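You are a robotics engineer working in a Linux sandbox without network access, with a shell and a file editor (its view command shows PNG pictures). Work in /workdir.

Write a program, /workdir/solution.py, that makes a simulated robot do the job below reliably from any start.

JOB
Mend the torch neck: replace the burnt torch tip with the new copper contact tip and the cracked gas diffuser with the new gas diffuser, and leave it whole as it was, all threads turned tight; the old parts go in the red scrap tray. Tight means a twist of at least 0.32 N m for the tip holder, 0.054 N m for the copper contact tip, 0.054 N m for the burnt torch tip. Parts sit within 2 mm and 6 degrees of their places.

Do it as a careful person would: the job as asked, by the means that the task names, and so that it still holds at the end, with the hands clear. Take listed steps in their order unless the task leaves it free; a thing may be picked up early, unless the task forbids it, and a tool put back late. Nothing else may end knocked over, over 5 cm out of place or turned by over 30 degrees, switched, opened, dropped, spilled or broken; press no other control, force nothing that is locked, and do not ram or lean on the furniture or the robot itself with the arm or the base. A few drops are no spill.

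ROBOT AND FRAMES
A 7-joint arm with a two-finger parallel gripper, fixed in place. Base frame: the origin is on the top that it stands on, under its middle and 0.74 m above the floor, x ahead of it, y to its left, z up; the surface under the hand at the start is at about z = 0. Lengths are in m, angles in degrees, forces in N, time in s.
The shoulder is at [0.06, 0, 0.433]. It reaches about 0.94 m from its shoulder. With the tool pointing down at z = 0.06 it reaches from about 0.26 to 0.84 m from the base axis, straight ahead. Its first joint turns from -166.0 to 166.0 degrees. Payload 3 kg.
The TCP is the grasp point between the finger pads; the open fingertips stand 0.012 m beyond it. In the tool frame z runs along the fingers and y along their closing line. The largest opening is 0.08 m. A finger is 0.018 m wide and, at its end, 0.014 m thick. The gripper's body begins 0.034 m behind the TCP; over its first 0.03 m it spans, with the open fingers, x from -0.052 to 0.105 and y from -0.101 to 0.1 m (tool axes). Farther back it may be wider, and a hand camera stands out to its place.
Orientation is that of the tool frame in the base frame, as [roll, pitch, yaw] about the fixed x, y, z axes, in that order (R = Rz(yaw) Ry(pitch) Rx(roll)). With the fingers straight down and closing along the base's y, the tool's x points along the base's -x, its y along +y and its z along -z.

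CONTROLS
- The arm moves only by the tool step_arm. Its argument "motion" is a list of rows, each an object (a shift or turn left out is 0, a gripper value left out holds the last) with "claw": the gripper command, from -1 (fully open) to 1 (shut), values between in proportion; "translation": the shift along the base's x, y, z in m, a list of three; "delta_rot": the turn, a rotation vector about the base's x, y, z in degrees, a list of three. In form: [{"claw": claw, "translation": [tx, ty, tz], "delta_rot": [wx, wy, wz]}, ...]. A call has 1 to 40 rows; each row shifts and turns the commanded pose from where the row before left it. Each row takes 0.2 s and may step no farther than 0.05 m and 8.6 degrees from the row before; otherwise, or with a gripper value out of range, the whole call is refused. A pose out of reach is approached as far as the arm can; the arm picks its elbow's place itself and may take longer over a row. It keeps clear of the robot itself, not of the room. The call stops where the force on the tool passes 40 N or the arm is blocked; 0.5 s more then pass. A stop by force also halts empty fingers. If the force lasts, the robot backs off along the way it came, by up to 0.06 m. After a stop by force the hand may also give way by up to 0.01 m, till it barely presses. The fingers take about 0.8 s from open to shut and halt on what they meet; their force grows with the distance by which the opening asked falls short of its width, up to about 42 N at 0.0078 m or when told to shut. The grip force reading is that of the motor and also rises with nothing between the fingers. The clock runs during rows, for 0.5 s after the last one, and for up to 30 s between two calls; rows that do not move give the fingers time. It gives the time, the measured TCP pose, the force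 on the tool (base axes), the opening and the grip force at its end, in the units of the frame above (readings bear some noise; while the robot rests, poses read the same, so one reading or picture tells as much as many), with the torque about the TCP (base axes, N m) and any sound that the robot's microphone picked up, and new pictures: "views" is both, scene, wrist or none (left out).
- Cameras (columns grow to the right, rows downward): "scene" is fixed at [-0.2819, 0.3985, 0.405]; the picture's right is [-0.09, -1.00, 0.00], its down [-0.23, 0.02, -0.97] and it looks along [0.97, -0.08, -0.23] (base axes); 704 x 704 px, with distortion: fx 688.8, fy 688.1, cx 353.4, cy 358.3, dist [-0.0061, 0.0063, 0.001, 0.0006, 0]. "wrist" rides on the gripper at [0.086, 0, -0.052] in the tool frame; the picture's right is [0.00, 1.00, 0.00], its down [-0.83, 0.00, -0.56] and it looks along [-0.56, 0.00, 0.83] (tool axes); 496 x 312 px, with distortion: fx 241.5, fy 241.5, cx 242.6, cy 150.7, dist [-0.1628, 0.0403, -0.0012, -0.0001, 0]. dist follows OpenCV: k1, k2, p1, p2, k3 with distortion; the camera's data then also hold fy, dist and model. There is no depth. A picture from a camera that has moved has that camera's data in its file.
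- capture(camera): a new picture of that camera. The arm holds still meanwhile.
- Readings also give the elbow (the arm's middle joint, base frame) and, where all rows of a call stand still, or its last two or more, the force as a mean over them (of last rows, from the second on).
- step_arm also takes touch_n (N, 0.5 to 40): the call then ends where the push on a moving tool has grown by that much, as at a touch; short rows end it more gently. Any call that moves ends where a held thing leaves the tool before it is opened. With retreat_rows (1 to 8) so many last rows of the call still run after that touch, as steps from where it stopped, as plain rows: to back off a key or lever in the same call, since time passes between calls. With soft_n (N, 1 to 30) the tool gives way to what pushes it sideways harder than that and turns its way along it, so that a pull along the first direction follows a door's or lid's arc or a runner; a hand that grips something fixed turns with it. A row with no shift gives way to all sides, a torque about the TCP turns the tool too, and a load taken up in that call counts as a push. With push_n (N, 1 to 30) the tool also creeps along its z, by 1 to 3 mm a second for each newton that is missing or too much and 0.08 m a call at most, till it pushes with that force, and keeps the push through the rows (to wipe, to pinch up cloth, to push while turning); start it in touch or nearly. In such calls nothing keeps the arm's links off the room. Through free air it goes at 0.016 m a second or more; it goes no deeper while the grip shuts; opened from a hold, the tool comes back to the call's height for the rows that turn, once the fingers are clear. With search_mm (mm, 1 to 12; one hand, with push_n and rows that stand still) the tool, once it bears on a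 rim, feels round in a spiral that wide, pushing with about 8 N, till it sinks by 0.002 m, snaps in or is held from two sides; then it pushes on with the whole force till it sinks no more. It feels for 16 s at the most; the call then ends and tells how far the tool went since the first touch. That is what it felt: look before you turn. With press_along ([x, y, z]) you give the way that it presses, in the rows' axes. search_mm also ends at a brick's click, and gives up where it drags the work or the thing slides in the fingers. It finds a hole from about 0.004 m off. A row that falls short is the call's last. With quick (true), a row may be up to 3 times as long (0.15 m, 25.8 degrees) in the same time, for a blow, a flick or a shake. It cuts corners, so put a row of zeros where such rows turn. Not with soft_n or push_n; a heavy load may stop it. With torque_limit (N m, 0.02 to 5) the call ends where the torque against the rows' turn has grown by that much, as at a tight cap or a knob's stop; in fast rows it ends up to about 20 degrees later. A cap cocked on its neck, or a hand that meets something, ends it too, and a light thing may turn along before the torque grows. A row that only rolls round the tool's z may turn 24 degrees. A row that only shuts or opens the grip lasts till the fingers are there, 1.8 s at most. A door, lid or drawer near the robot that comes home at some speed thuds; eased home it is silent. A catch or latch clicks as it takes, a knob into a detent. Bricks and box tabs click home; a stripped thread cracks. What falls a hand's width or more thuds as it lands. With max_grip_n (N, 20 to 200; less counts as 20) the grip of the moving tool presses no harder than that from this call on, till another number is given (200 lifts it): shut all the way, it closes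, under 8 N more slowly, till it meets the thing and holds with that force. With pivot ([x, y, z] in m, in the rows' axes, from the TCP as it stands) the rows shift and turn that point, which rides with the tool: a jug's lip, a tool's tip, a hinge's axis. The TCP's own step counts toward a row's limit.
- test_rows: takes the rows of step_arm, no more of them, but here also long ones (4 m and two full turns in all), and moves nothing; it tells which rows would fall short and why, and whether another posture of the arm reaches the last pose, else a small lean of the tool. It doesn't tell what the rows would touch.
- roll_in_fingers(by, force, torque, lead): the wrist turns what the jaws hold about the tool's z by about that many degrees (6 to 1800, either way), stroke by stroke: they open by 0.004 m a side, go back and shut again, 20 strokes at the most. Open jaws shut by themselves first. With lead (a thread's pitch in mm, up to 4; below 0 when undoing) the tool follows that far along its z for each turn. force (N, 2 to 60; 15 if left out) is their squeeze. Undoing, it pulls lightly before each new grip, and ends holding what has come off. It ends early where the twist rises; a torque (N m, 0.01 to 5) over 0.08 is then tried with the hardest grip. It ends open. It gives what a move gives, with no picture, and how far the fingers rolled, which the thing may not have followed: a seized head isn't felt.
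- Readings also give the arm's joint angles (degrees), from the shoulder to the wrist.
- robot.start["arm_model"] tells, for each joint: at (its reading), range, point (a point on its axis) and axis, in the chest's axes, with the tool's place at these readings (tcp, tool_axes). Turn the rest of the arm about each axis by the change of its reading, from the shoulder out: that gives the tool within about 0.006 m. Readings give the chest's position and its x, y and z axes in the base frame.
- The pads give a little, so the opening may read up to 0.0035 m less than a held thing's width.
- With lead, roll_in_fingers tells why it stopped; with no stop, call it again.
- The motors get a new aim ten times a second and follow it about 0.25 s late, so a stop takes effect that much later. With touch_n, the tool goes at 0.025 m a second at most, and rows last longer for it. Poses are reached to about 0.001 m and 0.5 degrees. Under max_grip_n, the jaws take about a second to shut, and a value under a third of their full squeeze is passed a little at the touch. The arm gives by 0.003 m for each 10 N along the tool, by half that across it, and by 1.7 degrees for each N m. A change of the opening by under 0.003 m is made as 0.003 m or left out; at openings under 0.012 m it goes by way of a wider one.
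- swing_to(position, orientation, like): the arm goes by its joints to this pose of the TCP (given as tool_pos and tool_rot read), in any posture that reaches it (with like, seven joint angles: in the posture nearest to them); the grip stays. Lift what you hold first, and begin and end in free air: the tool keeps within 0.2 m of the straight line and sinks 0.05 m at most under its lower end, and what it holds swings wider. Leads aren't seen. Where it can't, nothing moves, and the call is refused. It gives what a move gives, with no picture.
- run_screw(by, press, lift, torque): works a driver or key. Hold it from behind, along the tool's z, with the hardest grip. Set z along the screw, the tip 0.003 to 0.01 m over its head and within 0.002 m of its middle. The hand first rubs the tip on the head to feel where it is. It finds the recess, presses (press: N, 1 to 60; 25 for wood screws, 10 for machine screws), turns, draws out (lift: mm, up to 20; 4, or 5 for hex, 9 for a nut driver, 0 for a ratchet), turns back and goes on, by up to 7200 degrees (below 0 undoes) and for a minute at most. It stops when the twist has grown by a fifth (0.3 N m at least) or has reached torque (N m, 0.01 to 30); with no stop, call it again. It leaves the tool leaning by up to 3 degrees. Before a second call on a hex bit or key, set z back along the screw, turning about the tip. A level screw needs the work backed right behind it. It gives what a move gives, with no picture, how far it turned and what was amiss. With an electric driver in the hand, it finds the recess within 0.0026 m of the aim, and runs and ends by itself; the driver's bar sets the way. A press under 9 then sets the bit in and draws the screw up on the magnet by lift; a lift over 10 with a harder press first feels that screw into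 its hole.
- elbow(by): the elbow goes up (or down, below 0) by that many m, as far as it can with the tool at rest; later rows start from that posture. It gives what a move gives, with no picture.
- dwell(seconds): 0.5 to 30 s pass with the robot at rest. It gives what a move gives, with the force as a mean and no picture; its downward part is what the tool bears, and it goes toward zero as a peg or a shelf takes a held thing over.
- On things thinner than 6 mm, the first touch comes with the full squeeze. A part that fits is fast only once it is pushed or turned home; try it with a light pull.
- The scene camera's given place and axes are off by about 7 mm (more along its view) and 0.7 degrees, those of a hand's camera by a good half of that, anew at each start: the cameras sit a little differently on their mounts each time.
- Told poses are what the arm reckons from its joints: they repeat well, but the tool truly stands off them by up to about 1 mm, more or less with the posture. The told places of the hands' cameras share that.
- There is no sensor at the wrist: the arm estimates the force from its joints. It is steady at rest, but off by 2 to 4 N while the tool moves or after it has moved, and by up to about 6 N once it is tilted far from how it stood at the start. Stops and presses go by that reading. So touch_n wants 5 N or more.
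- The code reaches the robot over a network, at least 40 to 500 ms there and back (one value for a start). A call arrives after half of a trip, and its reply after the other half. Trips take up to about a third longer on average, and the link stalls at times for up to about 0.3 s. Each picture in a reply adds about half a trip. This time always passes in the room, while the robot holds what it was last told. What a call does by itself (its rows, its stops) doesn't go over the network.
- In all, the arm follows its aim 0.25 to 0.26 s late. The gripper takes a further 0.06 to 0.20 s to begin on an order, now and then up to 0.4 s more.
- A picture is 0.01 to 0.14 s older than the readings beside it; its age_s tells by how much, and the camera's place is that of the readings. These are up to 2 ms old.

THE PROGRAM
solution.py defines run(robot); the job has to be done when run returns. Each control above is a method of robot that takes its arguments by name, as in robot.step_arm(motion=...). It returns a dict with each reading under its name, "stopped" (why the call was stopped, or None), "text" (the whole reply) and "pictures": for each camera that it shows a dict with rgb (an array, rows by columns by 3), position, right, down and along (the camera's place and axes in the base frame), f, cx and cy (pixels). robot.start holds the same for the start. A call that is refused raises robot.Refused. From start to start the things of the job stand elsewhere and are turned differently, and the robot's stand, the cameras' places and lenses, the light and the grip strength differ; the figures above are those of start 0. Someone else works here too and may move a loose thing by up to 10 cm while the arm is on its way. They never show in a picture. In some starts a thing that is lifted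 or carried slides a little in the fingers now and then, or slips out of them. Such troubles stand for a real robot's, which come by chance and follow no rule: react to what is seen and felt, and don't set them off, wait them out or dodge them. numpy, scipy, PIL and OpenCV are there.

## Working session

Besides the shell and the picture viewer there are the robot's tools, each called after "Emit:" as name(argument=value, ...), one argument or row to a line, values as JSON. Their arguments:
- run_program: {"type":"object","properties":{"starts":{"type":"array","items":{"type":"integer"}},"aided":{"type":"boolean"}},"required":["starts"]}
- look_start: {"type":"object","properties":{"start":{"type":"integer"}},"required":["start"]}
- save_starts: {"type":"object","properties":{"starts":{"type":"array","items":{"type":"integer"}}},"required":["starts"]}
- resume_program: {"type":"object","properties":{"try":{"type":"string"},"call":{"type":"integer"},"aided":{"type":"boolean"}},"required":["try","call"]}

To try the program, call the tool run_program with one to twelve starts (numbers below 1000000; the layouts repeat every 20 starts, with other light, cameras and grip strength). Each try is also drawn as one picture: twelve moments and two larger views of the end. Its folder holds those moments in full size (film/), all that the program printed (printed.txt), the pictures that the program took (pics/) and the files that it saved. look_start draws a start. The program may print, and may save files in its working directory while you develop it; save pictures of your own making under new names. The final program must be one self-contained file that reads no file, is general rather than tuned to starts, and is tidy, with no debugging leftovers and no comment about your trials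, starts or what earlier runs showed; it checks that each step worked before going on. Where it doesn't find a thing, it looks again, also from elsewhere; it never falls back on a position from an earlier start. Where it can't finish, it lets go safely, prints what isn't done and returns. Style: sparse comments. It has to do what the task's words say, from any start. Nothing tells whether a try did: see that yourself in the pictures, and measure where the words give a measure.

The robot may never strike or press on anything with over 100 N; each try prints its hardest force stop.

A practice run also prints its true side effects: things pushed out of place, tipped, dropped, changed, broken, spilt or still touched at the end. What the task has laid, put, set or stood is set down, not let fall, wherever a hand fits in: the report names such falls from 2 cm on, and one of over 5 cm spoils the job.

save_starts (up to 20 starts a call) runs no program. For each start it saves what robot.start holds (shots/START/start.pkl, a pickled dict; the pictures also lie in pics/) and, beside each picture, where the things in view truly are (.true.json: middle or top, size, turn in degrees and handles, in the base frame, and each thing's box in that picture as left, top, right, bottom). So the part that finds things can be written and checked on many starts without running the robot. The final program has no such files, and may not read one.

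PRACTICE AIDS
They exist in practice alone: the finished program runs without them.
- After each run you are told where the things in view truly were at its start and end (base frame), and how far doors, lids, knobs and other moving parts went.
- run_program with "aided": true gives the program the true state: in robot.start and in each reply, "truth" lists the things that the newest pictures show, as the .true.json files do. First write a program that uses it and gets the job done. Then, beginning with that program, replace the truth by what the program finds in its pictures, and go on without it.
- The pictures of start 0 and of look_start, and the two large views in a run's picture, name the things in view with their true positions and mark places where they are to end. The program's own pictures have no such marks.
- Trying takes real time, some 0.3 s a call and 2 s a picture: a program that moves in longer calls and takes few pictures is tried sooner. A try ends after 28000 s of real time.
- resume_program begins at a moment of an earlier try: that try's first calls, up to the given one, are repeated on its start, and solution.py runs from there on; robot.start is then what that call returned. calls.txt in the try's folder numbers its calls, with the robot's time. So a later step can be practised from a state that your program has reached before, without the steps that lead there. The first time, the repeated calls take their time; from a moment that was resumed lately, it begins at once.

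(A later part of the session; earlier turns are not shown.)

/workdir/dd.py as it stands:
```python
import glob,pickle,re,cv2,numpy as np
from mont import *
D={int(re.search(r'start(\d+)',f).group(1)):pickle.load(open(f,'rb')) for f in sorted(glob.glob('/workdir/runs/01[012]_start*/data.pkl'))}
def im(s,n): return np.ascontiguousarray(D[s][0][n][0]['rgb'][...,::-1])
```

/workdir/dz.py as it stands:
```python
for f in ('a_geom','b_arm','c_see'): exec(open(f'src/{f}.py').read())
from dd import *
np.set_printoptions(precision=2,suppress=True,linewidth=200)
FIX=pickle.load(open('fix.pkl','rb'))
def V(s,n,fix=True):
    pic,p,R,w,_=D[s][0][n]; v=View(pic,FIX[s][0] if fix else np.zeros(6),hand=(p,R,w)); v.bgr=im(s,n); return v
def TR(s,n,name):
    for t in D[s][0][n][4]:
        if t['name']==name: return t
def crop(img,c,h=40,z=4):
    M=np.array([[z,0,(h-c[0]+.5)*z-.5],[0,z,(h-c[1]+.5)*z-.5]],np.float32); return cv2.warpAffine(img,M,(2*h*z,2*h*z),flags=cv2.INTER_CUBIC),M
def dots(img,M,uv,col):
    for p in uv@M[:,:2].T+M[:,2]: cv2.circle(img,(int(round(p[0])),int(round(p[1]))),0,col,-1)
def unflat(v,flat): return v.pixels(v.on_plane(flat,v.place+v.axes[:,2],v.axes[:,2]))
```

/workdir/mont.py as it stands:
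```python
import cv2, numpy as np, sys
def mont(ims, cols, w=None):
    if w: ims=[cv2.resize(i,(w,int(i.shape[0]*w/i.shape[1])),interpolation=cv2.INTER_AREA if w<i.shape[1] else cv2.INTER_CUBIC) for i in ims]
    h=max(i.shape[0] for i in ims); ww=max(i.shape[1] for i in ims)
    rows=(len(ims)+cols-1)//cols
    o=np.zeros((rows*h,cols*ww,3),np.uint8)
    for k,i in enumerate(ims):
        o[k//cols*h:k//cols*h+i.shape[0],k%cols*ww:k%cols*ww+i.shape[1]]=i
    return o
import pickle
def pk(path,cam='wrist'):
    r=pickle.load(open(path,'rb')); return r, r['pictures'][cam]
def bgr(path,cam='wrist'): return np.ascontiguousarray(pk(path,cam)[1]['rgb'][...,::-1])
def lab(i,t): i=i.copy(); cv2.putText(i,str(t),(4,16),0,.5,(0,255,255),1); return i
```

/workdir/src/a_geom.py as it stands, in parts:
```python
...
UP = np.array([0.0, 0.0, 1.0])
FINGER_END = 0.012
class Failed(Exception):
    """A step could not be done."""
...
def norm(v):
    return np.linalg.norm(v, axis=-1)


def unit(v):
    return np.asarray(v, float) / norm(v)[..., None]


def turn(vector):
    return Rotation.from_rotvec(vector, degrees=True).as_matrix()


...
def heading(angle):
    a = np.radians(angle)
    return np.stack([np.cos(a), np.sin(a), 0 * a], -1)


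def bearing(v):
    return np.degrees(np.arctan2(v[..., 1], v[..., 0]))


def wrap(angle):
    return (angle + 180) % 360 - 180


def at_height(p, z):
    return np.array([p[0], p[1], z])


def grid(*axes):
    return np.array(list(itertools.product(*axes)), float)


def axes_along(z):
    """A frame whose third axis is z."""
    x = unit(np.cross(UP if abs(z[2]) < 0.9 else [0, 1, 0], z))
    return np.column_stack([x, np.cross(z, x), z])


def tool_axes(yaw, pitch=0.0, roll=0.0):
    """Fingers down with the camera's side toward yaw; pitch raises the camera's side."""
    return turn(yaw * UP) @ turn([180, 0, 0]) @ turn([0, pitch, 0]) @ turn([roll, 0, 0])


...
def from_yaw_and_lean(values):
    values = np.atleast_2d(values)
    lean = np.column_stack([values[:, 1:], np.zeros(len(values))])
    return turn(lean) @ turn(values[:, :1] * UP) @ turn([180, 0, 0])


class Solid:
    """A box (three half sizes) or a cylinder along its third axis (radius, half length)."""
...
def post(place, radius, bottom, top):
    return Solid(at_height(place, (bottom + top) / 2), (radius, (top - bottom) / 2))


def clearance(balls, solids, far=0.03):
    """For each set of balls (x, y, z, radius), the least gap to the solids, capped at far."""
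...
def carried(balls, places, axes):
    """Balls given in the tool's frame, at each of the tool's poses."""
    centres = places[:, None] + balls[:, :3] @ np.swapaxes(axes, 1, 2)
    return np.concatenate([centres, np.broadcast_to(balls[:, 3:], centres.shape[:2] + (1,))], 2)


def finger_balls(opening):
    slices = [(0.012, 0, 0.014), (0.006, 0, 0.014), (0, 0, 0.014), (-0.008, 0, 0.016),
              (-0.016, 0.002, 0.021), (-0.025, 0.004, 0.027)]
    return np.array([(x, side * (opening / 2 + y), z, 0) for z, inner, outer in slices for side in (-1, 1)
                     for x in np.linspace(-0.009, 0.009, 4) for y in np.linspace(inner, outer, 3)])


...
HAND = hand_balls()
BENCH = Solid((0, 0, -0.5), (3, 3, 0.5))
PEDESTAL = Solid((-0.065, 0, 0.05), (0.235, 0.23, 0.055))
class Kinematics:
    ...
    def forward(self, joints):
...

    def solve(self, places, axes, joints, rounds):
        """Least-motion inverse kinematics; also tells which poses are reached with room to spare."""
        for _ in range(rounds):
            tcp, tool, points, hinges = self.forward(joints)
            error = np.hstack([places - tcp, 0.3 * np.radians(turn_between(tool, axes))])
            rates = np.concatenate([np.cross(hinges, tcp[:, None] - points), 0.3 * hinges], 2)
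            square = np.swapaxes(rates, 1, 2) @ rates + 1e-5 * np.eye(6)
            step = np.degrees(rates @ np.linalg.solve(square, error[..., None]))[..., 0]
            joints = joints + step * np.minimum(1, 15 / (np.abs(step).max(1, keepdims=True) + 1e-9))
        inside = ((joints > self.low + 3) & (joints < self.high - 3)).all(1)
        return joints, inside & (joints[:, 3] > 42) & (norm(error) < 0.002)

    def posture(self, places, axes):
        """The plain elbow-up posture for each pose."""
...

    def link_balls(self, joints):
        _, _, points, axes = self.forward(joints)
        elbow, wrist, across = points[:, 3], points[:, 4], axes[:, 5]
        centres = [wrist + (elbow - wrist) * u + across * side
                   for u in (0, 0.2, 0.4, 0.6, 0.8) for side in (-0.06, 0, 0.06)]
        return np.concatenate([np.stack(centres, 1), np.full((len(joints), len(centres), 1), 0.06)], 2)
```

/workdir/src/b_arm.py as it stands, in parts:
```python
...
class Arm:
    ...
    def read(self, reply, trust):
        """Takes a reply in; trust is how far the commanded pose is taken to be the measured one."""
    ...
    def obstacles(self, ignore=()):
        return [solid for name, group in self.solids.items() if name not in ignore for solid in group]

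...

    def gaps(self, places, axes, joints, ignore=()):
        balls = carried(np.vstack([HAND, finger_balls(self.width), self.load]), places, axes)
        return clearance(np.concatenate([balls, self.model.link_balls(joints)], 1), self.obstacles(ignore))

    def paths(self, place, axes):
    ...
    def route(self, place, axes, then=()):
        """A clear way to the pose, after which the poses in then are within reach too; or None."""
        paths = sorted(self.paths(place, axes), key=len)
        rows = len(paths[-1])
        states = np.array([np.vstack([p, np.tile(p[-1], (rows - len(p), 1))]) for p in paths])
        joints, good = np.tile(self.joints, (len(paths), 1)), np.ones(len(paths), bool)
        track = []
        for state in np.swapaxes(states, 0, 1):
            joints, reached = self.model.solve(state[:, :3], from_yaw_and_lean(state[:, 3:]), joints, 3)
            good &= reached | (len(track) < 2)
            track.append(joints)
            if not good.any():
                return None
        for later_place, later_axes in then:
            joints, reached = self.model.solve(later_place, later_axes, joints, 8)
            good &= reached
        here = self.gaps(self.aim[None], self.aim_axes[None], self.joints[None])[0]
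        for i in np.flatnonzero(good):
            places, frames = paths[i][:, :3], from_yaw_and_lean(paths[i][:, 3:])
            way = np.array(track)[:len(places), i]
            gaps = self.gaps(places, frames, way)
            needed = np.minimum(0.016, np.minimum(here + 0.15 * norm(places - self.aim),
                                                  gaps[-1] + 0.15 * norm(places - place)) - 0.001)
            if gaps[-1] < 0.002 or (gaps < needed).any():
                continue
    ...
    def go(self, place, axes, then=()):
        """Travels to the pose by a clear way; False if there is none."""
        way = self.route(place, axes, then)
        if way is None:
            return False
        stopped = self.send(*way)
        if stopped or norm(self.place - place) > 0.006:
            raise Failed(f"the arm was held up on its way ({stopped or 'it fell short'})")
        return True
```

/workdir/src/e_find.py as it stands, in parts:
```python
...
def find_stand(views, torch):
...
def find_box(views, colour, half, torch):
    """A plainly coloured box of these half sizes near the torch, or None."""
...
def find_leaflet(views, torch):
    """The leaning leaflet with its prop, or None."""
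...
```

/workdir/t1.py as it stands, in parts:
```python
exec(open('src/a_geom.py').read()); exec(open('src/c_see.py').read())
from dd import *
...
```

View /workdir/v/a.png

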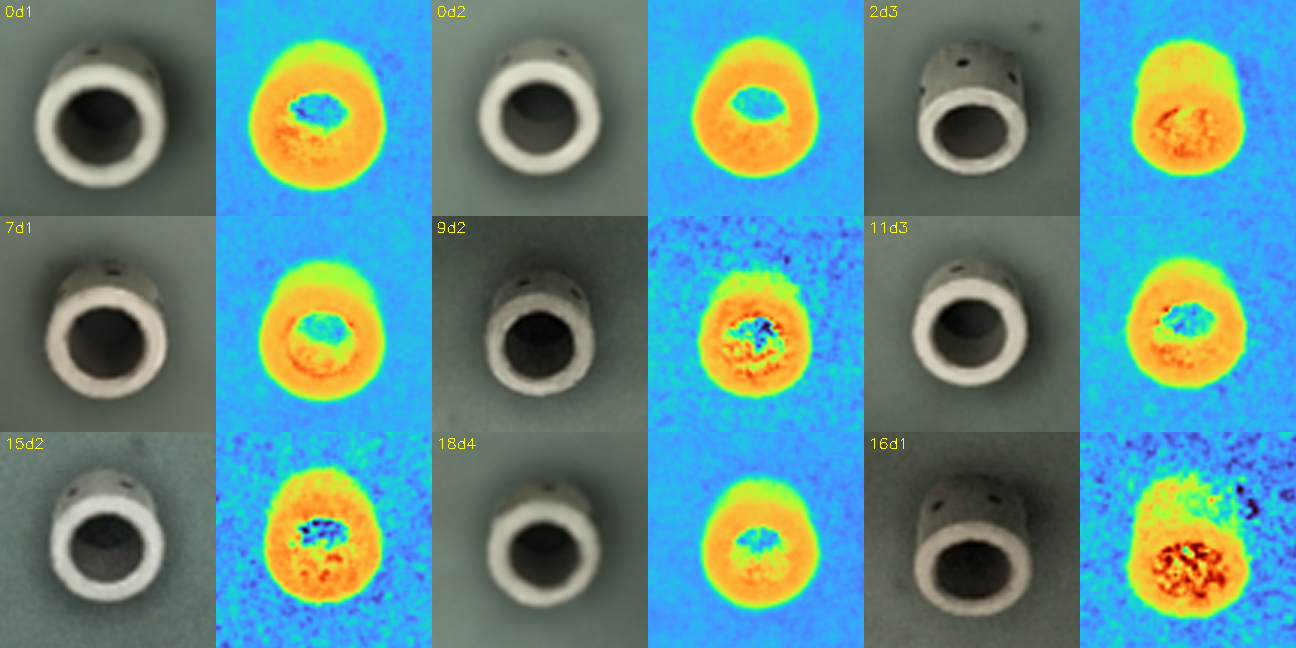

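```bash
cd /workdir && python - <<'E'
s=open('src/a_geom.py').read()
s=s.replace('''    def solve(self, places, axes, joints, rounds):
        """Least-motion inverse kinematics; also tells which poses are reached with room to spare."""
        for _ in range(rounds):''','''    def solve(self, places, axes, joints, rounds):
        """Least-motion inverse kinematics; also tells the degrees left to the nearest joint limit."""
        for _ in range(rounds):''')
s=s.replace('''        inside = ((joints > self.low + 3) & (joints < self.high - 3)).all(1)
        return joints, inside & (joints[:, 3] > 42) & (norm(error) < 0.002)
''','''        return joints, np.where(norm(error) < 0.002, self.room(joints), -np.inf)

    def room(self, joints):
        return np.minimum(np.minimum(joints - self.low, self.high - joints).min(-1), joints[..., 3] - 36)
''')
open('src/a_geom.py','w').write(s)
s=open('src/b_arm.py').read()
s=s.replace('''    def gaps(self, places, axes, joints, ignore=()):
        balls = carried(np.vstack([HAND, finger_balls(self.width), self.load]), places, axes)
        return clearance(np.concatenate([balls, self.model.link_balls(joints)], 1), self.obstacles(ignore))
''','''    def gaps(self, places, axes, joints):
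        balls = carried(np.vstack([HAND, finger_balls(self.width), self.load]), places, axes)
        return clearance(np.concatenate([balls, self.model.link_balls(joints)], 1), self.obstacles())

    def ease(self, places, axes):
        """For each pose, the room left in the joints (degrees) and the gap round the arm and the hand's body."""
        joints, room = self.model.posture(places, axes)
        balls = np.concatenate([carried(HAND, places, axes), self.model.link_balls(joints)], 1)
        return room, clearance(balls, self.obstacles())
''')
s=s.replace('''        track = []
        for state in np.swapaxes(states, 0, 1):
            joints, reached = self.model.solve(state[:, :3], from_yaw_and_lean(state[:, 3:]), joints, 3)
            good &= reached | (len(track) < 2)
''','''        least = min(2, self.model.room(self.joints) - 1)
        track = []
        for state in np.swapaxes(states, 0, 1):
            joints, room = self.model.solve(state[:, :3], from_yaw_and_lean(state[:, 3:]), joints, 3)
            good &= room > least
''')
s=s.replace('''        for later_place, later_axes in then:
            joints, reached = self.model.solve(later_place, later_axes, joints, 8)
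            good &= reached
''','''        for later_place in then:
            joints, room = self.model.solve(later_place, axes, joints, 8)
            good &= room > 2
''')
s=s.replace("after which the poses in then are within reach too","after which the places in then are within reach too")
s=s.replace('''            raise Failed(f"the arm was held up on its way ({stopped or 'it fell short'})")
        return True
''','''            raise Failed(f"the arm was held up on its way ({stopped or 'it fell short'})")
        if abs(self.joints[2]) > 25 and self.axes[2, 2] < -0.7 and self.ease(place[None], axes[None])[0][0] > 3:
            self.read(self.robot.elbow(by=0.1), 1)
        return True
''')
open('src/b_arm.py','w').write(s)
E
cat > src/d_hand.py <<'E'


# ---------------------------------------------------------------- parts and grasps

TIP_SHAPE = [[(-0.019, 0.0024), (-0.0175, 0.0035), (-0.011, 0.0035)],
             [(-0.0115, 0.0046), (-0.01, 0.0057), (0.0096, 0.0057), (0.0175, 0.003), (0.019, 0.0023)]]
DIFFUSER_SHAPE = [[(-0.0095, 0.0105), (0.0095, 0.0105)]]
NOZZLE_SHAPE = [[(-0.039, 0.0135), (0.015, 0.0135), (0.039, 0.0103)]]


class Part:
    """A round part. Its shape is convex pieces of (height, radius), as it stands on the torch; seat is the
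    height of its middle there, and hold how far above the middle it is gripped."""

    def __init__(self, name, colour, shape, seat, hold, bore=None):
        self.name, self.colour, self.shape, self.seat, self.hold, self.bore = name, colour, shape, seat, hold, bore
        self.half, self.radius = np.vstack(shape).max(0)
        self.centre, self.axis = None, UP
        self.end_known = True

    @property
    def upright(self):
        return abs(self.axis[2]) > 0.9

    def solid(self):
        return Solid(self.centre, (self.radius, self.half), axes_along(self.axis))

    def pieces(self, centre, axis):
        ring = heading(np.arange(0, 360, 15))
        return [centre + np.vstack([radius * ring + height * UP for height, radius in piece]) @ axes_along(axis).T
                for piece in self.shape]

    def grasp_poses(self):
        """Tool poses that close across the part, and how much each is to be avoided."""
        poses = []
        if self.upright:
            for yaw, pitch, rise in grid(range(0, 360, 15), (0, -10, 10, -20, 20, 30), (0, 0.002, 0.004, 0.006)):
                poses.append((self.centre + (self.hold + rise) * UP, tool_axes(yaw, pitch),
                              abs(pitch) / 10 + 400 * rise))
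        else:
            shifts = np.unique(max(self.half - 0.008, 0) * np.array([0, 0.3, -0.3, 0.65, -0.65, 1, -1]))
            for side, pitch, roll, shift, depth in grid((0, 180), (0, -10, 10, -20, 20, -30, 30, 40),
                                                        (0, -4, 4, -8, 8), shifts, (0.002, 0.005, 0.007, 0.008, 0.0095)):
                axes = tool_axes(bearing(self.axis) + side, pitch, roll)
                low_side = -np.sign(pitch) * min(0.005, abs(pitch) / 6000)
                poses.append((self.centre + shift * self.axis - axes @ [low_side, 0, depth], axes,
                              abs(pitch) / 20 + abs(roll) / 3 + (shift / 0.006) ** 2 + (depth / 0.007) ** 4))
        return [np.array(column) for column in zip(*poses)]


class Grasp:
    """A tool pose at a part, and so how the part lies in the hand."""

    def __init__(self, part, place, axes, opening):
        self.part, self.place, self.axes, self.opening = part, place, axes, opening
        self.offset, self.along = (part.centre - place) @ axes, part.axis @ axes

    def balls(self):
        rings = [self.part.radius * heading(angle) + height * UP for angle in range(0, 360, 45)
                 for height in np.linspace(-self.part.half, self.part.half, 5)]
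        return np.column_stack([self.offset + rings @ axes_along(self.along).T, np.zeros(len(rings))])

    def poses(self, centre, axis, spins):
        """The tool poses that bring the part to centre and along axis, then spun about the vertical."""
        was = self.axes @ self.along
        side = np.cross(was, axis)
        side = unit(side) if norm(side) > 1e-6 else self.axes[:, 1]
        swing = turn(side * np.degrees(np.arccos(np.clip(was @ axis, -1, 1))))
        axes = turn(np.outer(spins, UP)) @ swing @ self.axes
        return centre - axes @ self.offset, axes


def grasps(arm, part):
    """The clear grasps of a part, the best first."""
    places, axes, cost = part.grasp_poses()
    others = arm.obstacles(ignore=(part.name, "bench"))
    openings, best = np.zeros(len(places)), np.full(len(places), np.inf)
    for margin in (0.007, 0.004, 0.0025):
        opening = 2 * (part.radius + margin)
        fingers = carried(np.vstack([finger_balls(opening), finger_balls(2 * part.radius)]), places, axes)
        gap = np.minimum(clearance(fingers, others, 0.004), clearance(fingers + [0, 0, 0.012, 0], others, 0.004))
        total = np.where((gap > 0.0008) & (fingers[..., 2].min(1) > 0.0009),
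                         cost + 0.008 / margin + 500 * (0.004 - gap), np.inf)
        openings[total < best], best = opening, np.minimum(best, total)
    kept = np.flatnonzero(best < np.inf)
    if not len(kept):
        return []
    room, gap = arm.ease(places[kept], axes[kept])
    best = best[kept] + 12 / np.maximum(room, 1) + 0.015 / np.maximum(gap, 0.001)
    best += np.abs(wrap(bearing(axes[kept, :, 0]) - bearing(arm.axes[:, 0]))) / 200
    return [Grasp(part, places[i], axes[i], openings[i])
            for i in kept[np.argsort(best)][((room > 3) & (gap > 0.003))[np.argsort(best)]]]
E
cat > t5.py <<'E'
exec(open('dz.py').read()); exec(open('src/d_hand.py').read()); exec(open('src/e_find.py').read()); exec(open('e1.py').read())
import time
class R0: pass
for s in sorted(D):
    out,T,st=D[s]; N=at_height(T['copper torch nozzle']['centre'],0); yaw=T['copper torch nozzle']['yaw']; A=turn(yaw*UP)
    r=R0(); r.start=st; a=Arm(r); t0=time.time()
    vs=[V(s,n) for n in out if n[0] in 'sc']
    a.solids['stand']=find_stand(vs,at_height(FIX[s][1],0))
    a.solids['leaflet']=[find_leaflet(vs[:3],N)]; a.solids['tray']=[find_box(vs[:3],'red',(.075,.055,.015),N)]; a.solids['rack']=[find_box(vs[:3],'blue',(.053,.015,.008),N)]
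    a.solids['neck']=[post(N,.011,.04,.108)]
    t=T['copper contact tip']; p=Part('tip','copper',TIP_SHAPE,.119,.007); p.centre=np.array(t['centre']); p.centre[2]-=.0004
    p.axis=heading(t['yaw']+(0 if s in (1,15) else 180))
    if s==15: p.axis=p.axis*np.cos(.44)-UP*np.sin(.44)
    G=grasps(a,p); o='%d st%.1f n=%d'%(s,wrap(2*(bearing(a.solids['stand'][0].axes[:,0])-yaw))/2,len(G))
    for k,g in enumerate(G[:40]):
        P,X=g.poses(at_height(N,.128),UP,np.arange(0,360,15)); room,gap=a.ease(P,X); ok=(room>6)&(gap>.006)
        if ok.any() or k==0:
            o+=' | #%d off %s along %s op %.0f ways %d'%(k,np.round(g.offset*1000,1),g.along,g.opening*1000,ok.sum())
            if ok.any(): o+=' dirs '+str(np.sort(np.round(wrap(bearing(X[ok,:,2])-bearing(N))).astype(int))[[0,-1]]); break
    d=T.get('new gas diffuser')
    if d:
        q=Part('d','white',DIFFUSER_SHAPE,.0965,.002); q.centre=at_height(d['centre'],.0095); G=grasps(a,q); o+=' || dif %d'%len(G)+(' %s %s'%(np.round(G[0].offset*1000,1),G[0].along) if G else '')
    print(o,'%.1fs'%(time.time()-t0))
E
python t5.py
```

```text
0 st0.0 n=62 | #0 off [ 0. -0.  8.] along [-1.  0.  0.] op 25 ways 0 | #20 off [-3.3 -0.   9.5] along [-0.94  0.   -0.34] op 25 ways 8 dirs [-173  172] || dif 163 [ 0. -0.  4.] [ 0.  0. -1.] 9.7s
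1 st-0.2 n=0 || dif 258 [ 0. -0.  4.] [ 0.  0. -1.] 6.3s
2 st-0.2 n=151 | #0 off [ 0. -0.  8.] along [ 1. -0. -0.] op 25 ways 4 dirs [ 79 124] || dif 218 [ 0. -0.  4.] [ 0.  0. -1.] 7.2s
3 st-0.8 n=0 || dif 161 [ 0. -0.  4.] [ 0.  0. -1.] 6.6s
4 st-1.0 n=2 | #0 off [11.   0.   9.5] along [-1.  0.  0.] op 25 ways 5 dirs [ 72 132] || dif 254 [ 0. -0.  4.] [ 0.  0. -1.] 6.5s
5 st0.0 n=72 | #0 off [ 0. -0.  8.] along [-1.  0.  0.] op 25 ways 4 dirs [ 70 145] || dif 174 [ 0. -0.  4.] [ 0.  0. -1.] 7.2s
6 st0.0 n=2 | #0 off [-7.   0.  13.3] along [-0.94  0.    0.34] op 25 ways 0 | #1 off [ 3.4 -0.  16.6] along [-0.77  0.   -0.64] op 25 ways 13 dirs [-177  168] || dif 105 [ 0. -0.  4.] [ 0.  0. -1.] 7.7s
7 st-1.0 n=68 | #0 off [ 3.3 -0.   8. ] along [ 1. -0. -0.] op 25 ways 5 dirs [ 67 127] || dif 211 [ 0. -0.  4.] [ 0.  0. -1.] 6.6s
8 st-0.2 n=132 | #0 off [ 0. -0.  8.] along [ 1. -0.  0.] op 25 ways 6 dirs [-135  -60] || dif 59 [ 0. -0.  4.] [ 0.  0. -1.] 7.2s
9 st0.0 n=86 | #0 off [ 0. -0.  8.] along [ 1.  0. -0.] op 25 ways 4 dirs [ 76 121] || dif 85 [ 1.  -0.   5.9] [-0.17  0.   -0.98] 8.1s
10 st-0.5 n=153 | #0 off [ 0. -0.  8.] along [-1.  0.  0.] op 25 ways 5 dirs [ 64 124] || dif 46 [ 0. -0.  4.] [ 0.  0. -1.] 7.2s
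11 st0.2 n=150 | #0 off [ 0. -0.  8.] along [-1. -0. -0.] op 25 ways 5 dirs [ 67 127] || dif 248 [ 0. -0.  4.] [ 0.  0. -1.] 7.4s
12 st0.0 n=0 || dif 153 [ 0. -0.  4.] [ 0.  0. -1.] 7.4s
13 st0.0 n=4 | #0 off [ 7.   0.  13.3] along [0.94 0.   0.34] op 19 ways 0 || dif 257 [ 0. -0.  4.] [ 0.  0. -1.] 7.3s
14 st-0.2 n=65 | #0 off [3.3 0.  8. ] along [-1. -0. -0.] op 25 ways 6 dirs [ 71 146] || dif 87 [ 1.  -0.   5.9] [-0.17  0.   -0.98] 7.2s
15 st-0.2 n=115 | #0 off [-3.   0.   3.6] along [ 0.9  -0.    0.43] op 25 ways 0 | #4 off [-5.2  0.   5.1] along [ 0.96 -0.    0.26] op 25 ways 4 dirs [-115  -70] || dif 141 [ 0. -0.  4.] [ 0.  0. -1.] 7.1s
16 st-0.5 n=133 | #0 off [ 0. -0.  8.] along [1. 0. 0.] op 25 ways 4 dirs [-103  -58] || dif 238 [ 0. -0.  4.] [ 0.  0. -1.] 6.6s
17 st-0.5 n=64 | #0 off [ 0. -0.  8.] along [-1.  0.  0.] op 25 ways 3 dirs [ 76 106] || dif 234 [ 0. -0.  4.] [ 0.  0. -1.] 7.0s
18 st0.0 n=0 || dif 253 [ 0. -0.  4.] [ 0.  0. -1.] 6.8s
19 st-0.2 n=124 | #0 off [ 0. -0.  8.] along [1. 0. 0.] op 25 ways 10 dirs [-172  173] || dif 44 [ 0. -0.  4.] [ 0.  0. -1.] 7.1s
```

```bash
cd /workdir && cat > m1.py <<'E'
exec(open('dz.py').read())
ims=[]
for s,n in ((3,'t1'),(12,'t1'),(6,'t1'),(13,'s1'),(4,'t1'),(17,'t0')):
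    ims.append(lab(im(s,n),f'{s}{n}'))
cv2.imwrite('v/a.png',mont(ims,3))
for s in (3,12,6,13,4):
    T=D[s][1]; L=T['torch leaflet']; A=turn(L['yaw']*UP); t=T['copper contact tip']
    print(s,(np.array(t['centre'])-at_height(L['centre'],0))@A*1000+[0,96.5,0],wrap(t['yaw']-L['yaw']))
E
python m1.py
```

```text
3 [300.48  82.32   6.  ] 39.0
12 [ 86.02 -47.59   6.  ] 41.0
6 [-86.83 -93.5    6.  ] 23.0
13 [-127.71 -152.46    6.  ] -98.0
4 [264.04   5.14   6.  ] 93.0
```

View /workdir/v/a.png

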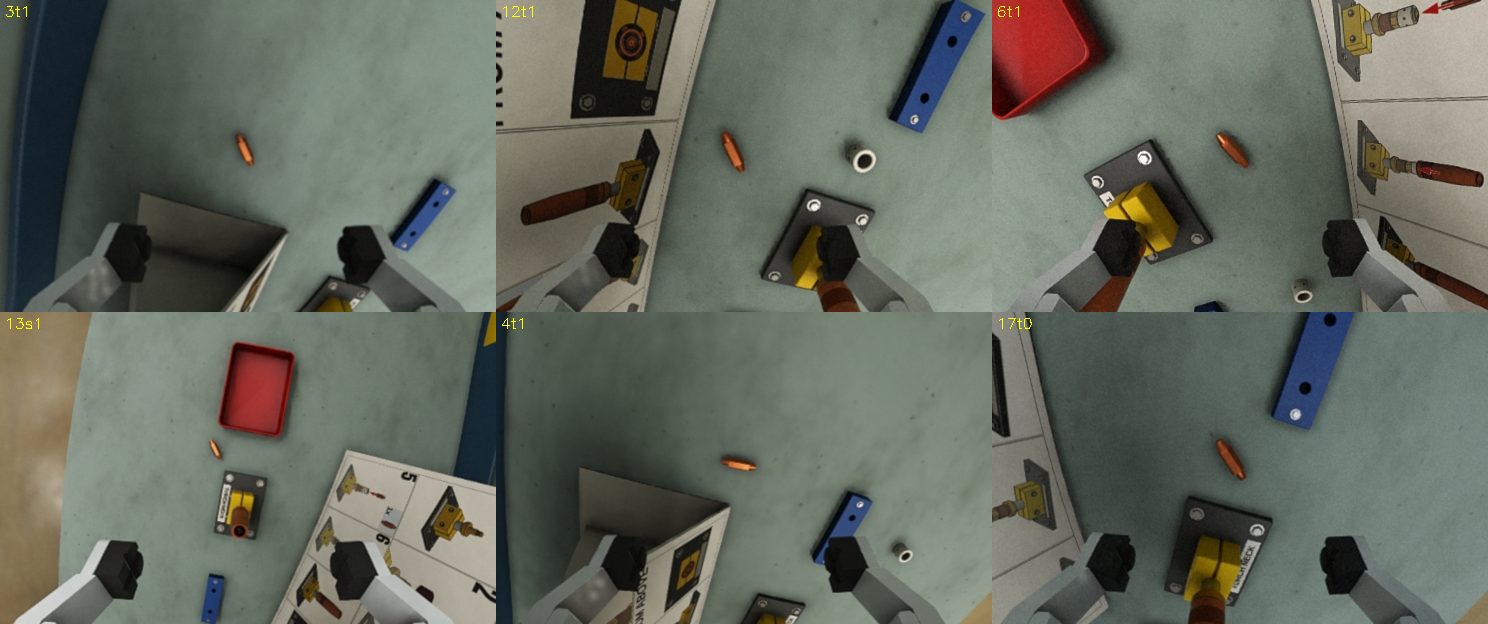

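```bash
cd /workdir && python - <<'E'
exec(open('dz.py').read())
k=Kinematics(D[0][2]); print(k.rest,k.low,k.high); print(k.points*1000); print(k.axes); print(k.tcp*1000)
E
python - <<'E'
import cv2,glob
from mont import *
f=sorted(glob.glob('/workdir/runs/011_start3/film/*')); print(f)
cv2.imwrite('/workdir/v/a.png',mont([cv2.imread(x) for x in (f[2],f[6],f[8],f[10])],2,600))
E
```

```text
[ 16.41  -5.47   3.85 130.63   0.44  54.84  19.98] [-164.  -99. -164.    6. -164.  -33. -209.] [164.  99. 164. 174. 164. 179. 119.]
[[ 60.1   -0.01 433.2 ]
 [ 60.1   -0.01 433.2 ]
 [ 31.2   -8.51 747.8 ]
 [108.2   19.88 755.6 ]
 [447.73 143.91 601.9 ]
 [447.73 143.91 601.9 ]
 [530.43 173.99 494.8 ]]
[[ 0.    0.    1.  ]
 [-0.28  0.96  0.  ]
 [-0.09 -0.03  1.  ]
 [-0.35  0.94 -0.01]
 [ 0.77  0.28 -0.58]
 [-0.34  0.94 -0.  ]
 [-0.   -0.   -1.  ]]
[530.33 173.99 394.8 ]
['/workdir/runs/011_start3/film/00_0s.png', '/workdir/runs/011_start3/film/01_7s.png', '/workdir/runs/011_start3/film/02_25s.png', '/workdir/runs/011_start3/film/03_33s.png', '/workdir/runs/011_start3/film/04_39s.png', '/workdir/runs/011_start3/film/05_55s.png', '/workdir/runs/011_start3/film/06_66s.png', '/workdir/runs/011_start3/film/07_80s.png', '/workdir/runs/011_start3/film/08_86s.png', '/workdir/runs/011_start3/film/09_95s.png', '/workdir/runs/011_start3/film/10_108s.png', '/workdir/runs/011_start3/film/11_108s.png']
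```

View /workdir/v/a.png

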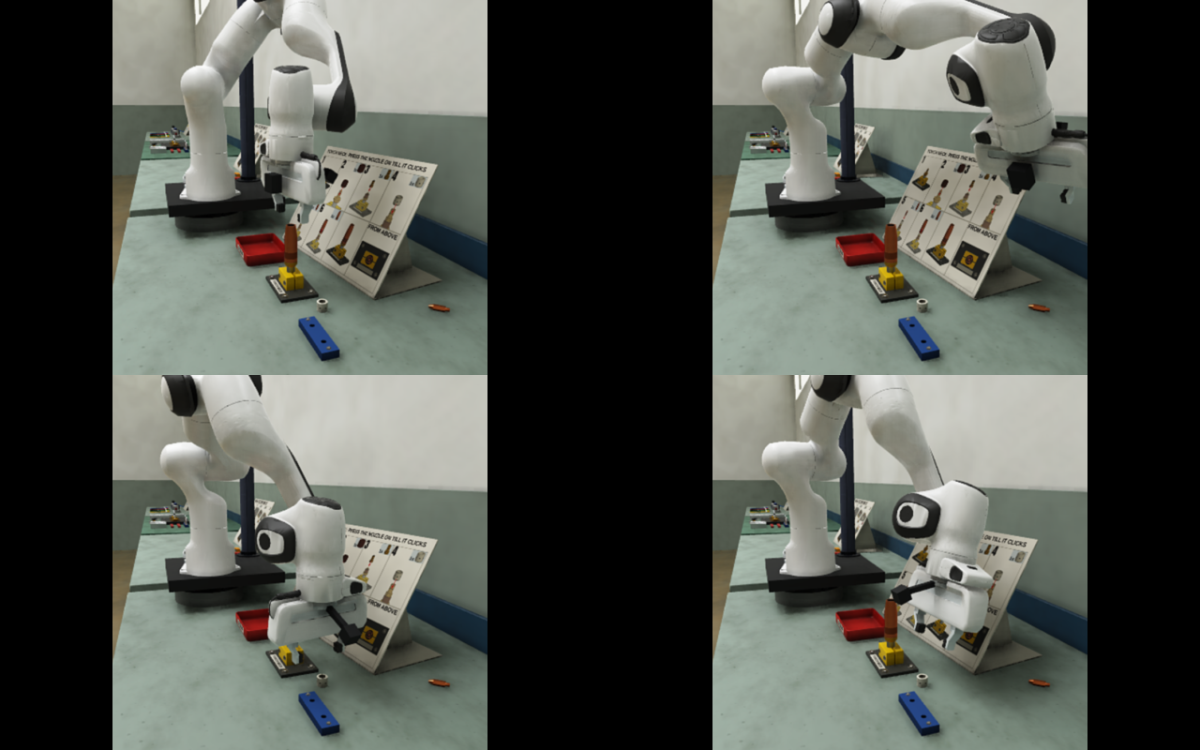

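```bash
cd /workdir && python - <<'E'
s=open('src/a_geom.py').read()
a=s.index('    def link_balls(self, joints):')
s=s[:a]+'''    def link_balls(self, joints):
        _, _, points, axes = self.forward(joints)
        back, side, radius = FOREARM.T[..., None]
        centres = points[:, None, 4] - back * axes[:, None, 4] + side * axes[:, None, 5]
        return np.concatenate([centres, np.broadcast_to(radius, centres.shape[:2] + (1,))], 2)
'''
s=s.replace('''BENCH = Solid(''','''FOREARM = np.array([(0, -0.01, 0.056), (0, 0.045, 0.062), (0, 0.085, 0.052), (0.05, 0.085, 0.045), (0.1, 0.08, 0.045),
                    (0.14, 0.07, 0.045), (0.18, 0.05, 0.056), (0.22, 0, 0.062), (0.29, 0, 0.062)])
BENCH = Solid(''')
open('src/a_geom.py','w').write(s)
s=open('src/d_hand.py').read()
a=s.index('    def grasp_poses(self):'); b=s.index('class Grasp:')
s=s[:a]+'''    def grasp_poses(self):
        """Tool poses that close on the part, each with the width gripped and how much it is to be avoided."""
        poses = []
        if self.upright:
            for yaw, pitch, rise in grid(range(0, 360, 15), (0, -10, 10, -20, 20, 30), (0, 0.002, 0.004, 0.006)):
                poses.append((self.centre + (self.hold + rise) * UP, tool_axes(yaw, pitch), 2 * self.radius,
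                              abs(pitch) / 10 + 400 * rise))
            return [np.array(column) for column in zip(*poses)]
        free = max(self.half - 0.008, 0)
        for side, pitch, depth in grid((0, 180), (0, -10, 10, -20, 20, -30, 30, 40), (0.002, 0.005, 0.007, 0.008, 0.0095)):
            spot = np.array([-pitch / 7000, 0, depth])
            cost = abs(pitch) / 20 + (depth / 0.007) ** 4
            for roll, shift in grid((0, -4, 4, -8, 8), np.unique(free * np.array([0, 0.3, -0.3, 0.65, -0.65, 1, -1]))):
                axes = tool_axes(bearing(self.axis) + side, pitch, roll)
                poses.append((self.centre + shift * self.axis - axes @ spot, axes, 2 * self.radius,
                              cost + abs(roll) / 3 + (shift / 0.006) ** 2))
            for askew in (0, -10, 10) if self.radius < self.half < 0.03 and abs(self.axis[2]) < 0.2 else ():
                axes = tool_axes(bearing(self.axis) + 90 + side + askew, pitch)
                poses.append((self.centre - axes @ spot, axes, 2 * self.half, cost + 2 + abs(askew) / 3))
        return [np.array(column) for column in zip(*poses)]


'''+s[b:]
s=s.replace('''    def __init__(self, part, place, axes, opening):
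        self.part, self.place, self.axes, self.opening = part, place, axes, opening''','''    def __init__(self, part, place, axes, width, opening):
        self.part, self.place, self.axes, self.width, self.opening = part, place, axes, width, opening''')
a=s.index('def grasps(')
s=s[:a]+'''def grasps(arm, part):
    """The clear grasps of a part, the best first."""
    places, axes, widths, cost = part.grasp_poses()
    others = arm.obstacles(ignore=(part.name, "bench"))
    found = {}
    for width, margin in grid(np.unique(widths), (0.007, 0.004, 0.0025)):
        fingers = np.vstack([finger_balls(width + 2 * margin), finger_balls(width)])
        ends = fingers[fingers[:, 2] == FINGER_END, :3]
        some = np.flatnonzero((widths == width) & (places[:, 2] + (axes[:, 2] @ ends.T).min(1) > 0.0009))
        fingers = carried(fingers, places[some], axes[some])
        gaps = np.minimum(clearance(fingers, others, 0.004), clearance(fingers + [0, 0, 0.012, 0], others, 0.004))
        for i, gap in zip(some[gaps > 0.0008], gaps[gaps > 0.0008]):
            option = (cost[i] + 0.008 / margin + 500 * (0.004 - gap), width + 2 * margin)
            found[i] = min(found.get(i, option), option)
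    if not found:
        return []
    some = np.array(list(found))
    room, gaps = arm.ease(places[some], axes[some])
    cost = (np.array([found[i][0] for i in some]) + 12 / np.maximum(room, 1) + 0.015 / np.maximum(gaps, 0.001)
            + np.abs(wrap(bearing(axes[some, :, 0]) - bearing(arm.axes[:, 0]))) / 200)
    clear = (room > 3) & (gaps > 0.003)
    return [Grasp(part, places[i], axes[i], widths[i], found[i][1]) for i in some[clear][np.argsort(cost[clear])]]
'''
open('src/d_hand.py','w').write(s)
s=open('t5.py').read()
s=s.replace("o+=' | #%d off %s along %s op %.0f ways %d'%(k,np.round(g.offset*1000,1),g.along,g.opening*1000,ok.sum())","o+=' | #%d off %s al %s pitch %.0f op %.0f ways %d'%(k,np.round(g.offset*1000,1),g.along,np.degrees(np.arcsin(g.axes[2,0])),g.opening*1000,ok.sum())")
s=s.replace("if ok.any() or k==0:","ok&=abs(g.along[1])<.5\n        if ok.any() or k==0:").replace("    if d:\n","    if 0:\n")
open('t5.py','w').write(s)
E
python t5.py
```

```text
0 st0.0 n=64 | #0 off [ 0. -0.  8.] al [-1.  0.  0.] pitch 0 op 25 ways 0 | #1 off [3.3 0.  8. ] al [-1.  0.  0.] pitch 0 op 25 ways 1 dirs [142 142] 1.9s
1 st-0.2 n=0 4.7s
2 st-0.2 n=174 | #0 off [ 0. -0.  8.] al [ 1. -0. -0.] pitch 0 op 25 ways 4 dirs [ 79 124] 1.5s
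3 st-0.8 n=0 1.5s
4 st-1.0 n=0 1.5s
5 st0.0 n=106 | #0 off [ 0. -0.  8.] al [-1.  0.  0.] pitch 0 op 25 ways 4 dirs [ 70 145] 1.4s
6 st0.0 n=21 | #0 off [ 0. -0.  8.] al [-0. -1. -0.] pitch 0 op 52 ways 0 | #20 off [ 2.7 -0.  16.6] al [-0.77  0.   -0.64] pitch 40 op 25 ways 13 dirs [-177  168] 1.8s
7 st-1.0 n=81 | #0 off [ 3.3 -0.   8. ] al [ 1. -0. -0.] pitch 0 op 25 ways 5 dirs [ 67 127] 1.4s
8 st-0.2 n=164 | #0 off [ 0. -0.  8.] al [ 1. -0.  0.] pitch 0 op 25 ways 6 dirs [-135  -60] 1.3s
9 st0.0 n=101 | #0 off [ 0. -0.  8.] al [ 1.  0. -0.] pitch 0 op 25 ways 4 dirs [ 76 121] 1.5s
10 st-0.5 n=170 | #0 off [ 0. -0.  8.] al [-1.  0.  0.] pitch 0 op 25 ways 5 dirs [ 64 124] 1.5s
11 st0.2 n=169 | #0 off [ 0. -0.  8.] al [-1. -0. -0.] pitch 0 op 25 ways 5 dirs [ 67 127] 1.5s
12 st0.0 n=8 | #0 off [-4.3 -0.   9.5] al [ 0. -1. -0.] pitch 30 op 52 ways 0 1.6s
13 st0.0 n=12 | #0 off [ 0. -0.  8.] al [0. 1. 0.] pitch 0 op 52 ways 0 1.6s
14 st-0.2 n=100 | #0 off [3.3 0.  8. ] al [-1. -0. -0.] pitch 0 op 25 ways 6 dirs [ 71 146] 1.5s
15 st-0.2 n=112 | #0 off [-3.   0.   3.6] al [ 0.9  -0.    0.43] pitch 0 op 25 ways 0 | #4 off [-5.5 -0.   5.1] al [ 0.96 -0.    0.26] pitch -10 op 25 ways 4 dirs [-115  -70] 3.4s
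16 st-0.5 n=151 | #0 off [ 0. -0.  8.] al [1. 0. 0.] pitch 0 op 25 ways 4 dirs [-103  -58] 1.4s
17 st-0.5 n=97 | #0 off [ 0. -0.  8.] al [-1.  0.  0.] pitch 0 op 25 ways 3 dirs [ 76 106] 1.5s
18 st0.0 n=0 5.5s
19 st-0.2 n=141 | #0 off [ 0. -0.  8.] al [1. 0. 0.] pitch 0 op 25 ways 10 dirs [-172  173] 1.4s
```

```bash
cd /workdir && cat > t6.py <<'E'
exec(open('t5.py').read().split('for s in sorted(D):')[0])
def setup(s):
    out,T,st=D[s]; N=at_height(T['copper torch nozzle']['centre'],0); yaw=T['copper torch nozzle']['yaw']; A=turn(yaw*UP)
    r=R0(); r.start=st; a=Arm(r)
    vs=[V(s,n) for n in out if n[0] in 'sc']
    a.solids['stand']=find_stand(vs,N)
    a.solids['leaflet']=[find_leaflet(vs[:3],N)]; a.solids['tray']=[find_box(vs[:3],'red',(.075,.055,.015),N)]; a.solids['rack']=[find_box(vs[:3],'blue',(.053,.015,.008),N)]
    a.solids['neck']=[post(N,.011,.04,.108)]
    t=T['copper contact tip']; p=Part('tip','copper',TIP_SHAPE,.119,.007); p.centre=np.array(t['centre']); p.centre[2]-=.0004
    p.axis=heading(t['yaw']+(0 if s in (1,15) else 180))
    if s==15: p.axis=p.axis*np.cos(.44)-UP*np.sin(.44)
    return a,p,N,A
if __name__=='__main__':
  for s in (1,3,4,18):
    a,p,N,A=setup(s); print('start',s,'local',(p.centre-N)@A*1000,wrap(bearing(p.axis)-bearing(A[:,0])))
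    for yo in (0,90,180,270):
        o=[]
        for pitch in (-30,-15,0,15,30,45):
            X=tool_axes(bearing(p.axis)+yo,pitch); P=p.centre-X@[-pitch/7000,0,.009]; j,room=a.model.posture(P[None],X[None])
            w=.011 if yo%180==0 else .038
            g=[clearance(b,a.obstacles(('bench',)))[0]*1000 for b in (carried(finger_balls(w+.005),P[None],X[None]),carried(HAND,P[None],X[None]),a.model.link_balls(j))]
            o.append('%4.0f f%3.0f h%3.0f l%3.0f'%(room[0],*g))
        print(yo,' |'.join(o))
E
python t6.py
```

```text
start 1 local [ 47.  -17.   13.6] -47.0
0   39 f -0 h 13 l 30 |  45 f -1 h -4 l 30 |  47 f -1 h-16 l 30 |  41 f  0 h-16 l 30 |  34 f -2 h-20 l 30 |  24 f -4 h-17 l 30
90    5 f-15 h  4 l 30 |   2 f-14 h  3 l 30 |  -6 f-12 h-15 l 30 | -19 f-12 h-17 l 30 | -32 f-14 h-17 l 30 | -40 f-16 h-16 l 30
180   29 f -2 h-20 l 30 |  41 f  0 h-14 l 30 |  47 f -1 h  2 l 30 |  45 f -1 h  2 l 30 |  39 f -0 h -0 l 30 |  31 f -0 h 13 l 30
270   19 f-14 h-17 l 30 |  34 f-12 h-17 l 30 |  47 f-12 h-15 l 30 |  44 f-14 h  3 l 30 |  37 f-15 h 15 l 30 |  26 f-15 h 17 l 30
start 3 local [186.  235.    5.6] -132.0
0   26 f 30 h-42 l-62 |  27 f 30 h-22 l-66 |  18 f 30 h -8 l-77 |-inf f 30 h  3 l-66 |-inf f 30 h 21 l-66 |-inf f 30 h 30 l-69
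90 -inf f 30 h 10 l 18 |  -6 f 30 h  1 l-32 |  18 f 30 h-11 l-77 |  23 f 30 h-26 l-106 |  22 f 30 h-50 l-105 |  16 f 27 h-77 l-122
180 -inf f 30 h 23 l-66 |-inf f 30 h 13 l-66 |   7 f 30 h -4 l-77 |   1 f 30 h-22 l-66 |  -9 f 30 h-42 l-62 | -17 f 30 h-58 l-57
270   22 f 30 h-50 l-105 |  23 f 30 h-26 l-106 |  18 f 30 h-11 l-77 |  -6 f 30 h  1 l-32 |-inf f 30 h 10 l 18 |-inf f 30 h 19 l 30
start 4 local [242.  134.    5.6] -82.0
0  -17 f 16 h  4 l 30 |-inf f 12 h  8 l 30 |-inf f 10 h -4 l -8 |-inf f  9 h-16 l-43 |-inf f  9 h-40 l-77 |-inf f  9 h-60 l-108
90 -inf f 30 h 24 l 30 |-inf f 30 h  6 l 13 |-inf f 30 h -9 l -8 |  21 f 27 h-23 l-19 |  22 f 21 h-42 l-29 |  16 f 17 h-51 l-44
180 -inf f  9 h-40 l-77 |-inf f  9 h-16 l-43 |-inf f 10 h -4 l -8 |-inf f 12 h  8 l 30 |-inf f 16 h 18 l 30 |-inf f 19 h 27 l 30
270   22 f 21 h-42 l-29 |  21 f 27 h-23 l-19 |-inf f 30 h  4 l -8 |-inf f 30 h 14 l 13 |-inf f 30 h 22 l 30 |-inf f 30 h 29 l 30
start 18 local [ -6.  -27.   13.6] 171.0
0   41 f-15 h-14 l 30 |  46 f-15 h-17 l 30 |  48 f-15 h-18 l 30 |  27 f-15 h-18 l 30 |   8 f-15 h -9 l 30 |  -7 f-15 h  2 l 25
90  -18 f -3 h -4 l 30 |  -9 f -3 h-16 l 30 |   7 f -2 h-11 l 30 |  27 f -3 h-19 l 30 |  41 f -5 h-18 l 30 |  31 f -8 h-18 l 30
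180    8 f-15 h-14 l 30 |  27 f-15 h-18 l 30 |  48 f-15 h-18 l 30 |  47 f-15 h-17 l 30 |  41 f-15 h -6 l 30 |  30 f-15 h  4 l 30
270   41 f -5 h-18 l 30 |  42 f -3 h-19 l 30 |  48 f -2 h-11 l 30 |  48 f -3 h -1 l 30 |  44 f -3 h  0 l 30 |  37 f -3 h  9 l 30
```

```bash
cd /workdir && cat > t7.py <<'E'
__name__='x'; exec(open('t6.py').read())
for s in (3,4,1,18,12):
    a,p,N,A=setup(s); a.solids['stand']=a.solids['stand'][:2]; print('start',s)
    G=grid(range(0,360,10),range(-35,50,5)); X=np.array([tool_axes(bearing(p.axis)+y,q) for y,q in G])
    P=p.centre-np.array([x@[-q/7000,0,.009] for x,(y,q) in zip(X,G)])
    j,room=a.model.posture(P,X); ob=a.obstacles(('bench',))
    h=clearance(carried(HAND,P,X),ob); l=clearance(a.model.link_balls(j),ob)
    w=.038*abs(np.sin(np.radians(G[:,0])))+.011*abs(np.cos(np.radians(G[:,0])))
    f=np.array([clearance(carried(finger_balls(ww+.005),pp[None],x[None]),ob)[0] for ww,pp,x in zip(w,P,X)])
    sc=np.minimum(np.minimum(h,l),np.minimum(f+.003,room/1000))
    for i in np.argsort(-sc)[:6]: print('  ',G[i],'room %.0f f %.0f h %.0f l %.0f'%(room[i],f[i]*1000,h[i]*1000,l[i]*1000),np.round(j[i]))
E
python t7.py
```

```text
start 3
   [250.  35.] room -9 f 30 h -9 l 30 [13. 95. 21. 27. 14. 68. 68.]
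   [ 70. -35.] room -9 f 30 h -9 l 30 [  13.   95.   21.   27.   14.   68. -111.]
   [ 70. -30.] room 4 f 30 h -10 l 15 [  13.   87.   18.   40.   13.   61. -111.]
   [250.  30.] room 4 f 30 h -10 l 15 [13. 87. 18. 40. 13. 61. 69.]
   [250.  25.] room 9 f 30 h -12 l -3 [14. 84. 15. 45. 11. 57. 72.]
   [ 70. -25.] room 9 f 30 h -12 l -3 [  14.   84.   15.   45.   11.   57. -108.]
start 4
   [170.  40.] room 11 f 12 h 12 l 30 [ 1. 88. 29. 49. 16. 43. 82.]
   [170.  45.] room 10 f 13 h 15 l 30 [-1. 89. 33. 48. 18. 44. 78.]
   [170.  35.] room 13 f 11 h 9 l 30 [ 4. 86. 25. 49. 15. 42. 86.]
   [170.  30.] room 12 f 9 h 6 l 30 [ 6. 85. 21. 48. 13. 43. 90.]
   [350. -30.] room 12 f 9 h 4 l 30 [  6.  85.  21.  48.  13.  43. -90.]
   [350. -35.] room 13 f 11 h 4 l 30 [  4.  86.  25.  49.  15.  42. -94.]
start 1
   [210.  45.] room 21 f 2 h 13 l 30 [-1. 76.  7. 57.  7. 90. 17.]
   [200.  45.] room 26 f 2 h 13 l 30 [-5. 73. 10. 63. 10. 84. 24.]
   [190.  45.] room 28 f 2 h 13 l 30 [-9. 71. 13. 70. 13. 78. 29.]
   [230.  45.] room 12 f 2 h 13 l 30 [ 6. 80.  1. 48.  1. 97.  4.]
   [220.  45.] room 15 f 2 h 13 l 30 [ 3. 79.  4. 51.  4. 94. 11.]
   [210.  40.] room 28 f 1 h 8 l 30 [-1. 71.  7. 67.  7. 81. 17.]
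start 18
   [270.  20.] room 47 f -3 h 1 l 30 [ 30.  52. -14. 109. -13.  31. -48.]
   [270.  25.] room 46 f -3 h 1 l 30 [ 33.  53. -16. 107. -15.  35. -45.]
   [270.  30.] room 44 f -3 h 0 l 30 [ 36.  55. -17. 104. -17.  40. -43.]
   [270.  45.] room 37 f -3 h 9 l 30 [ 42.  62. -21.  94. -20.  56. -38.]
   [270.  35.] room 42 f -3 h 4 l 30 [ 38.  57. -19. 101. -18.  46. -41.]
   [270.  40.] room 40 f -3 h 6 l 30 [ 40.  59. -20.  98. -19.  51. -39.]
start 12
   [ 50. -10.] room 45 f 28 h 30 l 30 [ 10.  54.  10. 107.   7.  17. -84.]
   [ 60. -10.] room 45 f 22 h 27 l 30 [ 11.  54.   9. 106.   7.  19. -94.]
   [ 60. -15.] room 44 f 22 h 30 l 30 [   5.   55.   14.  106.   11.   20. -100.]
   [ 60. -20.] room 42 f 22 h 25 l 30 [   0.   57.   18.  106.   14.   20. -106.]
   [50. -5.] room 45 f 28 h 24 l 30 [ 16.  54.   5. 107.   4.  18. -78.]
   [ 50. -15.] room 44 f 27 h 23 l 30 [  5.  55.  15. 108.  11.  15. -90.]
```

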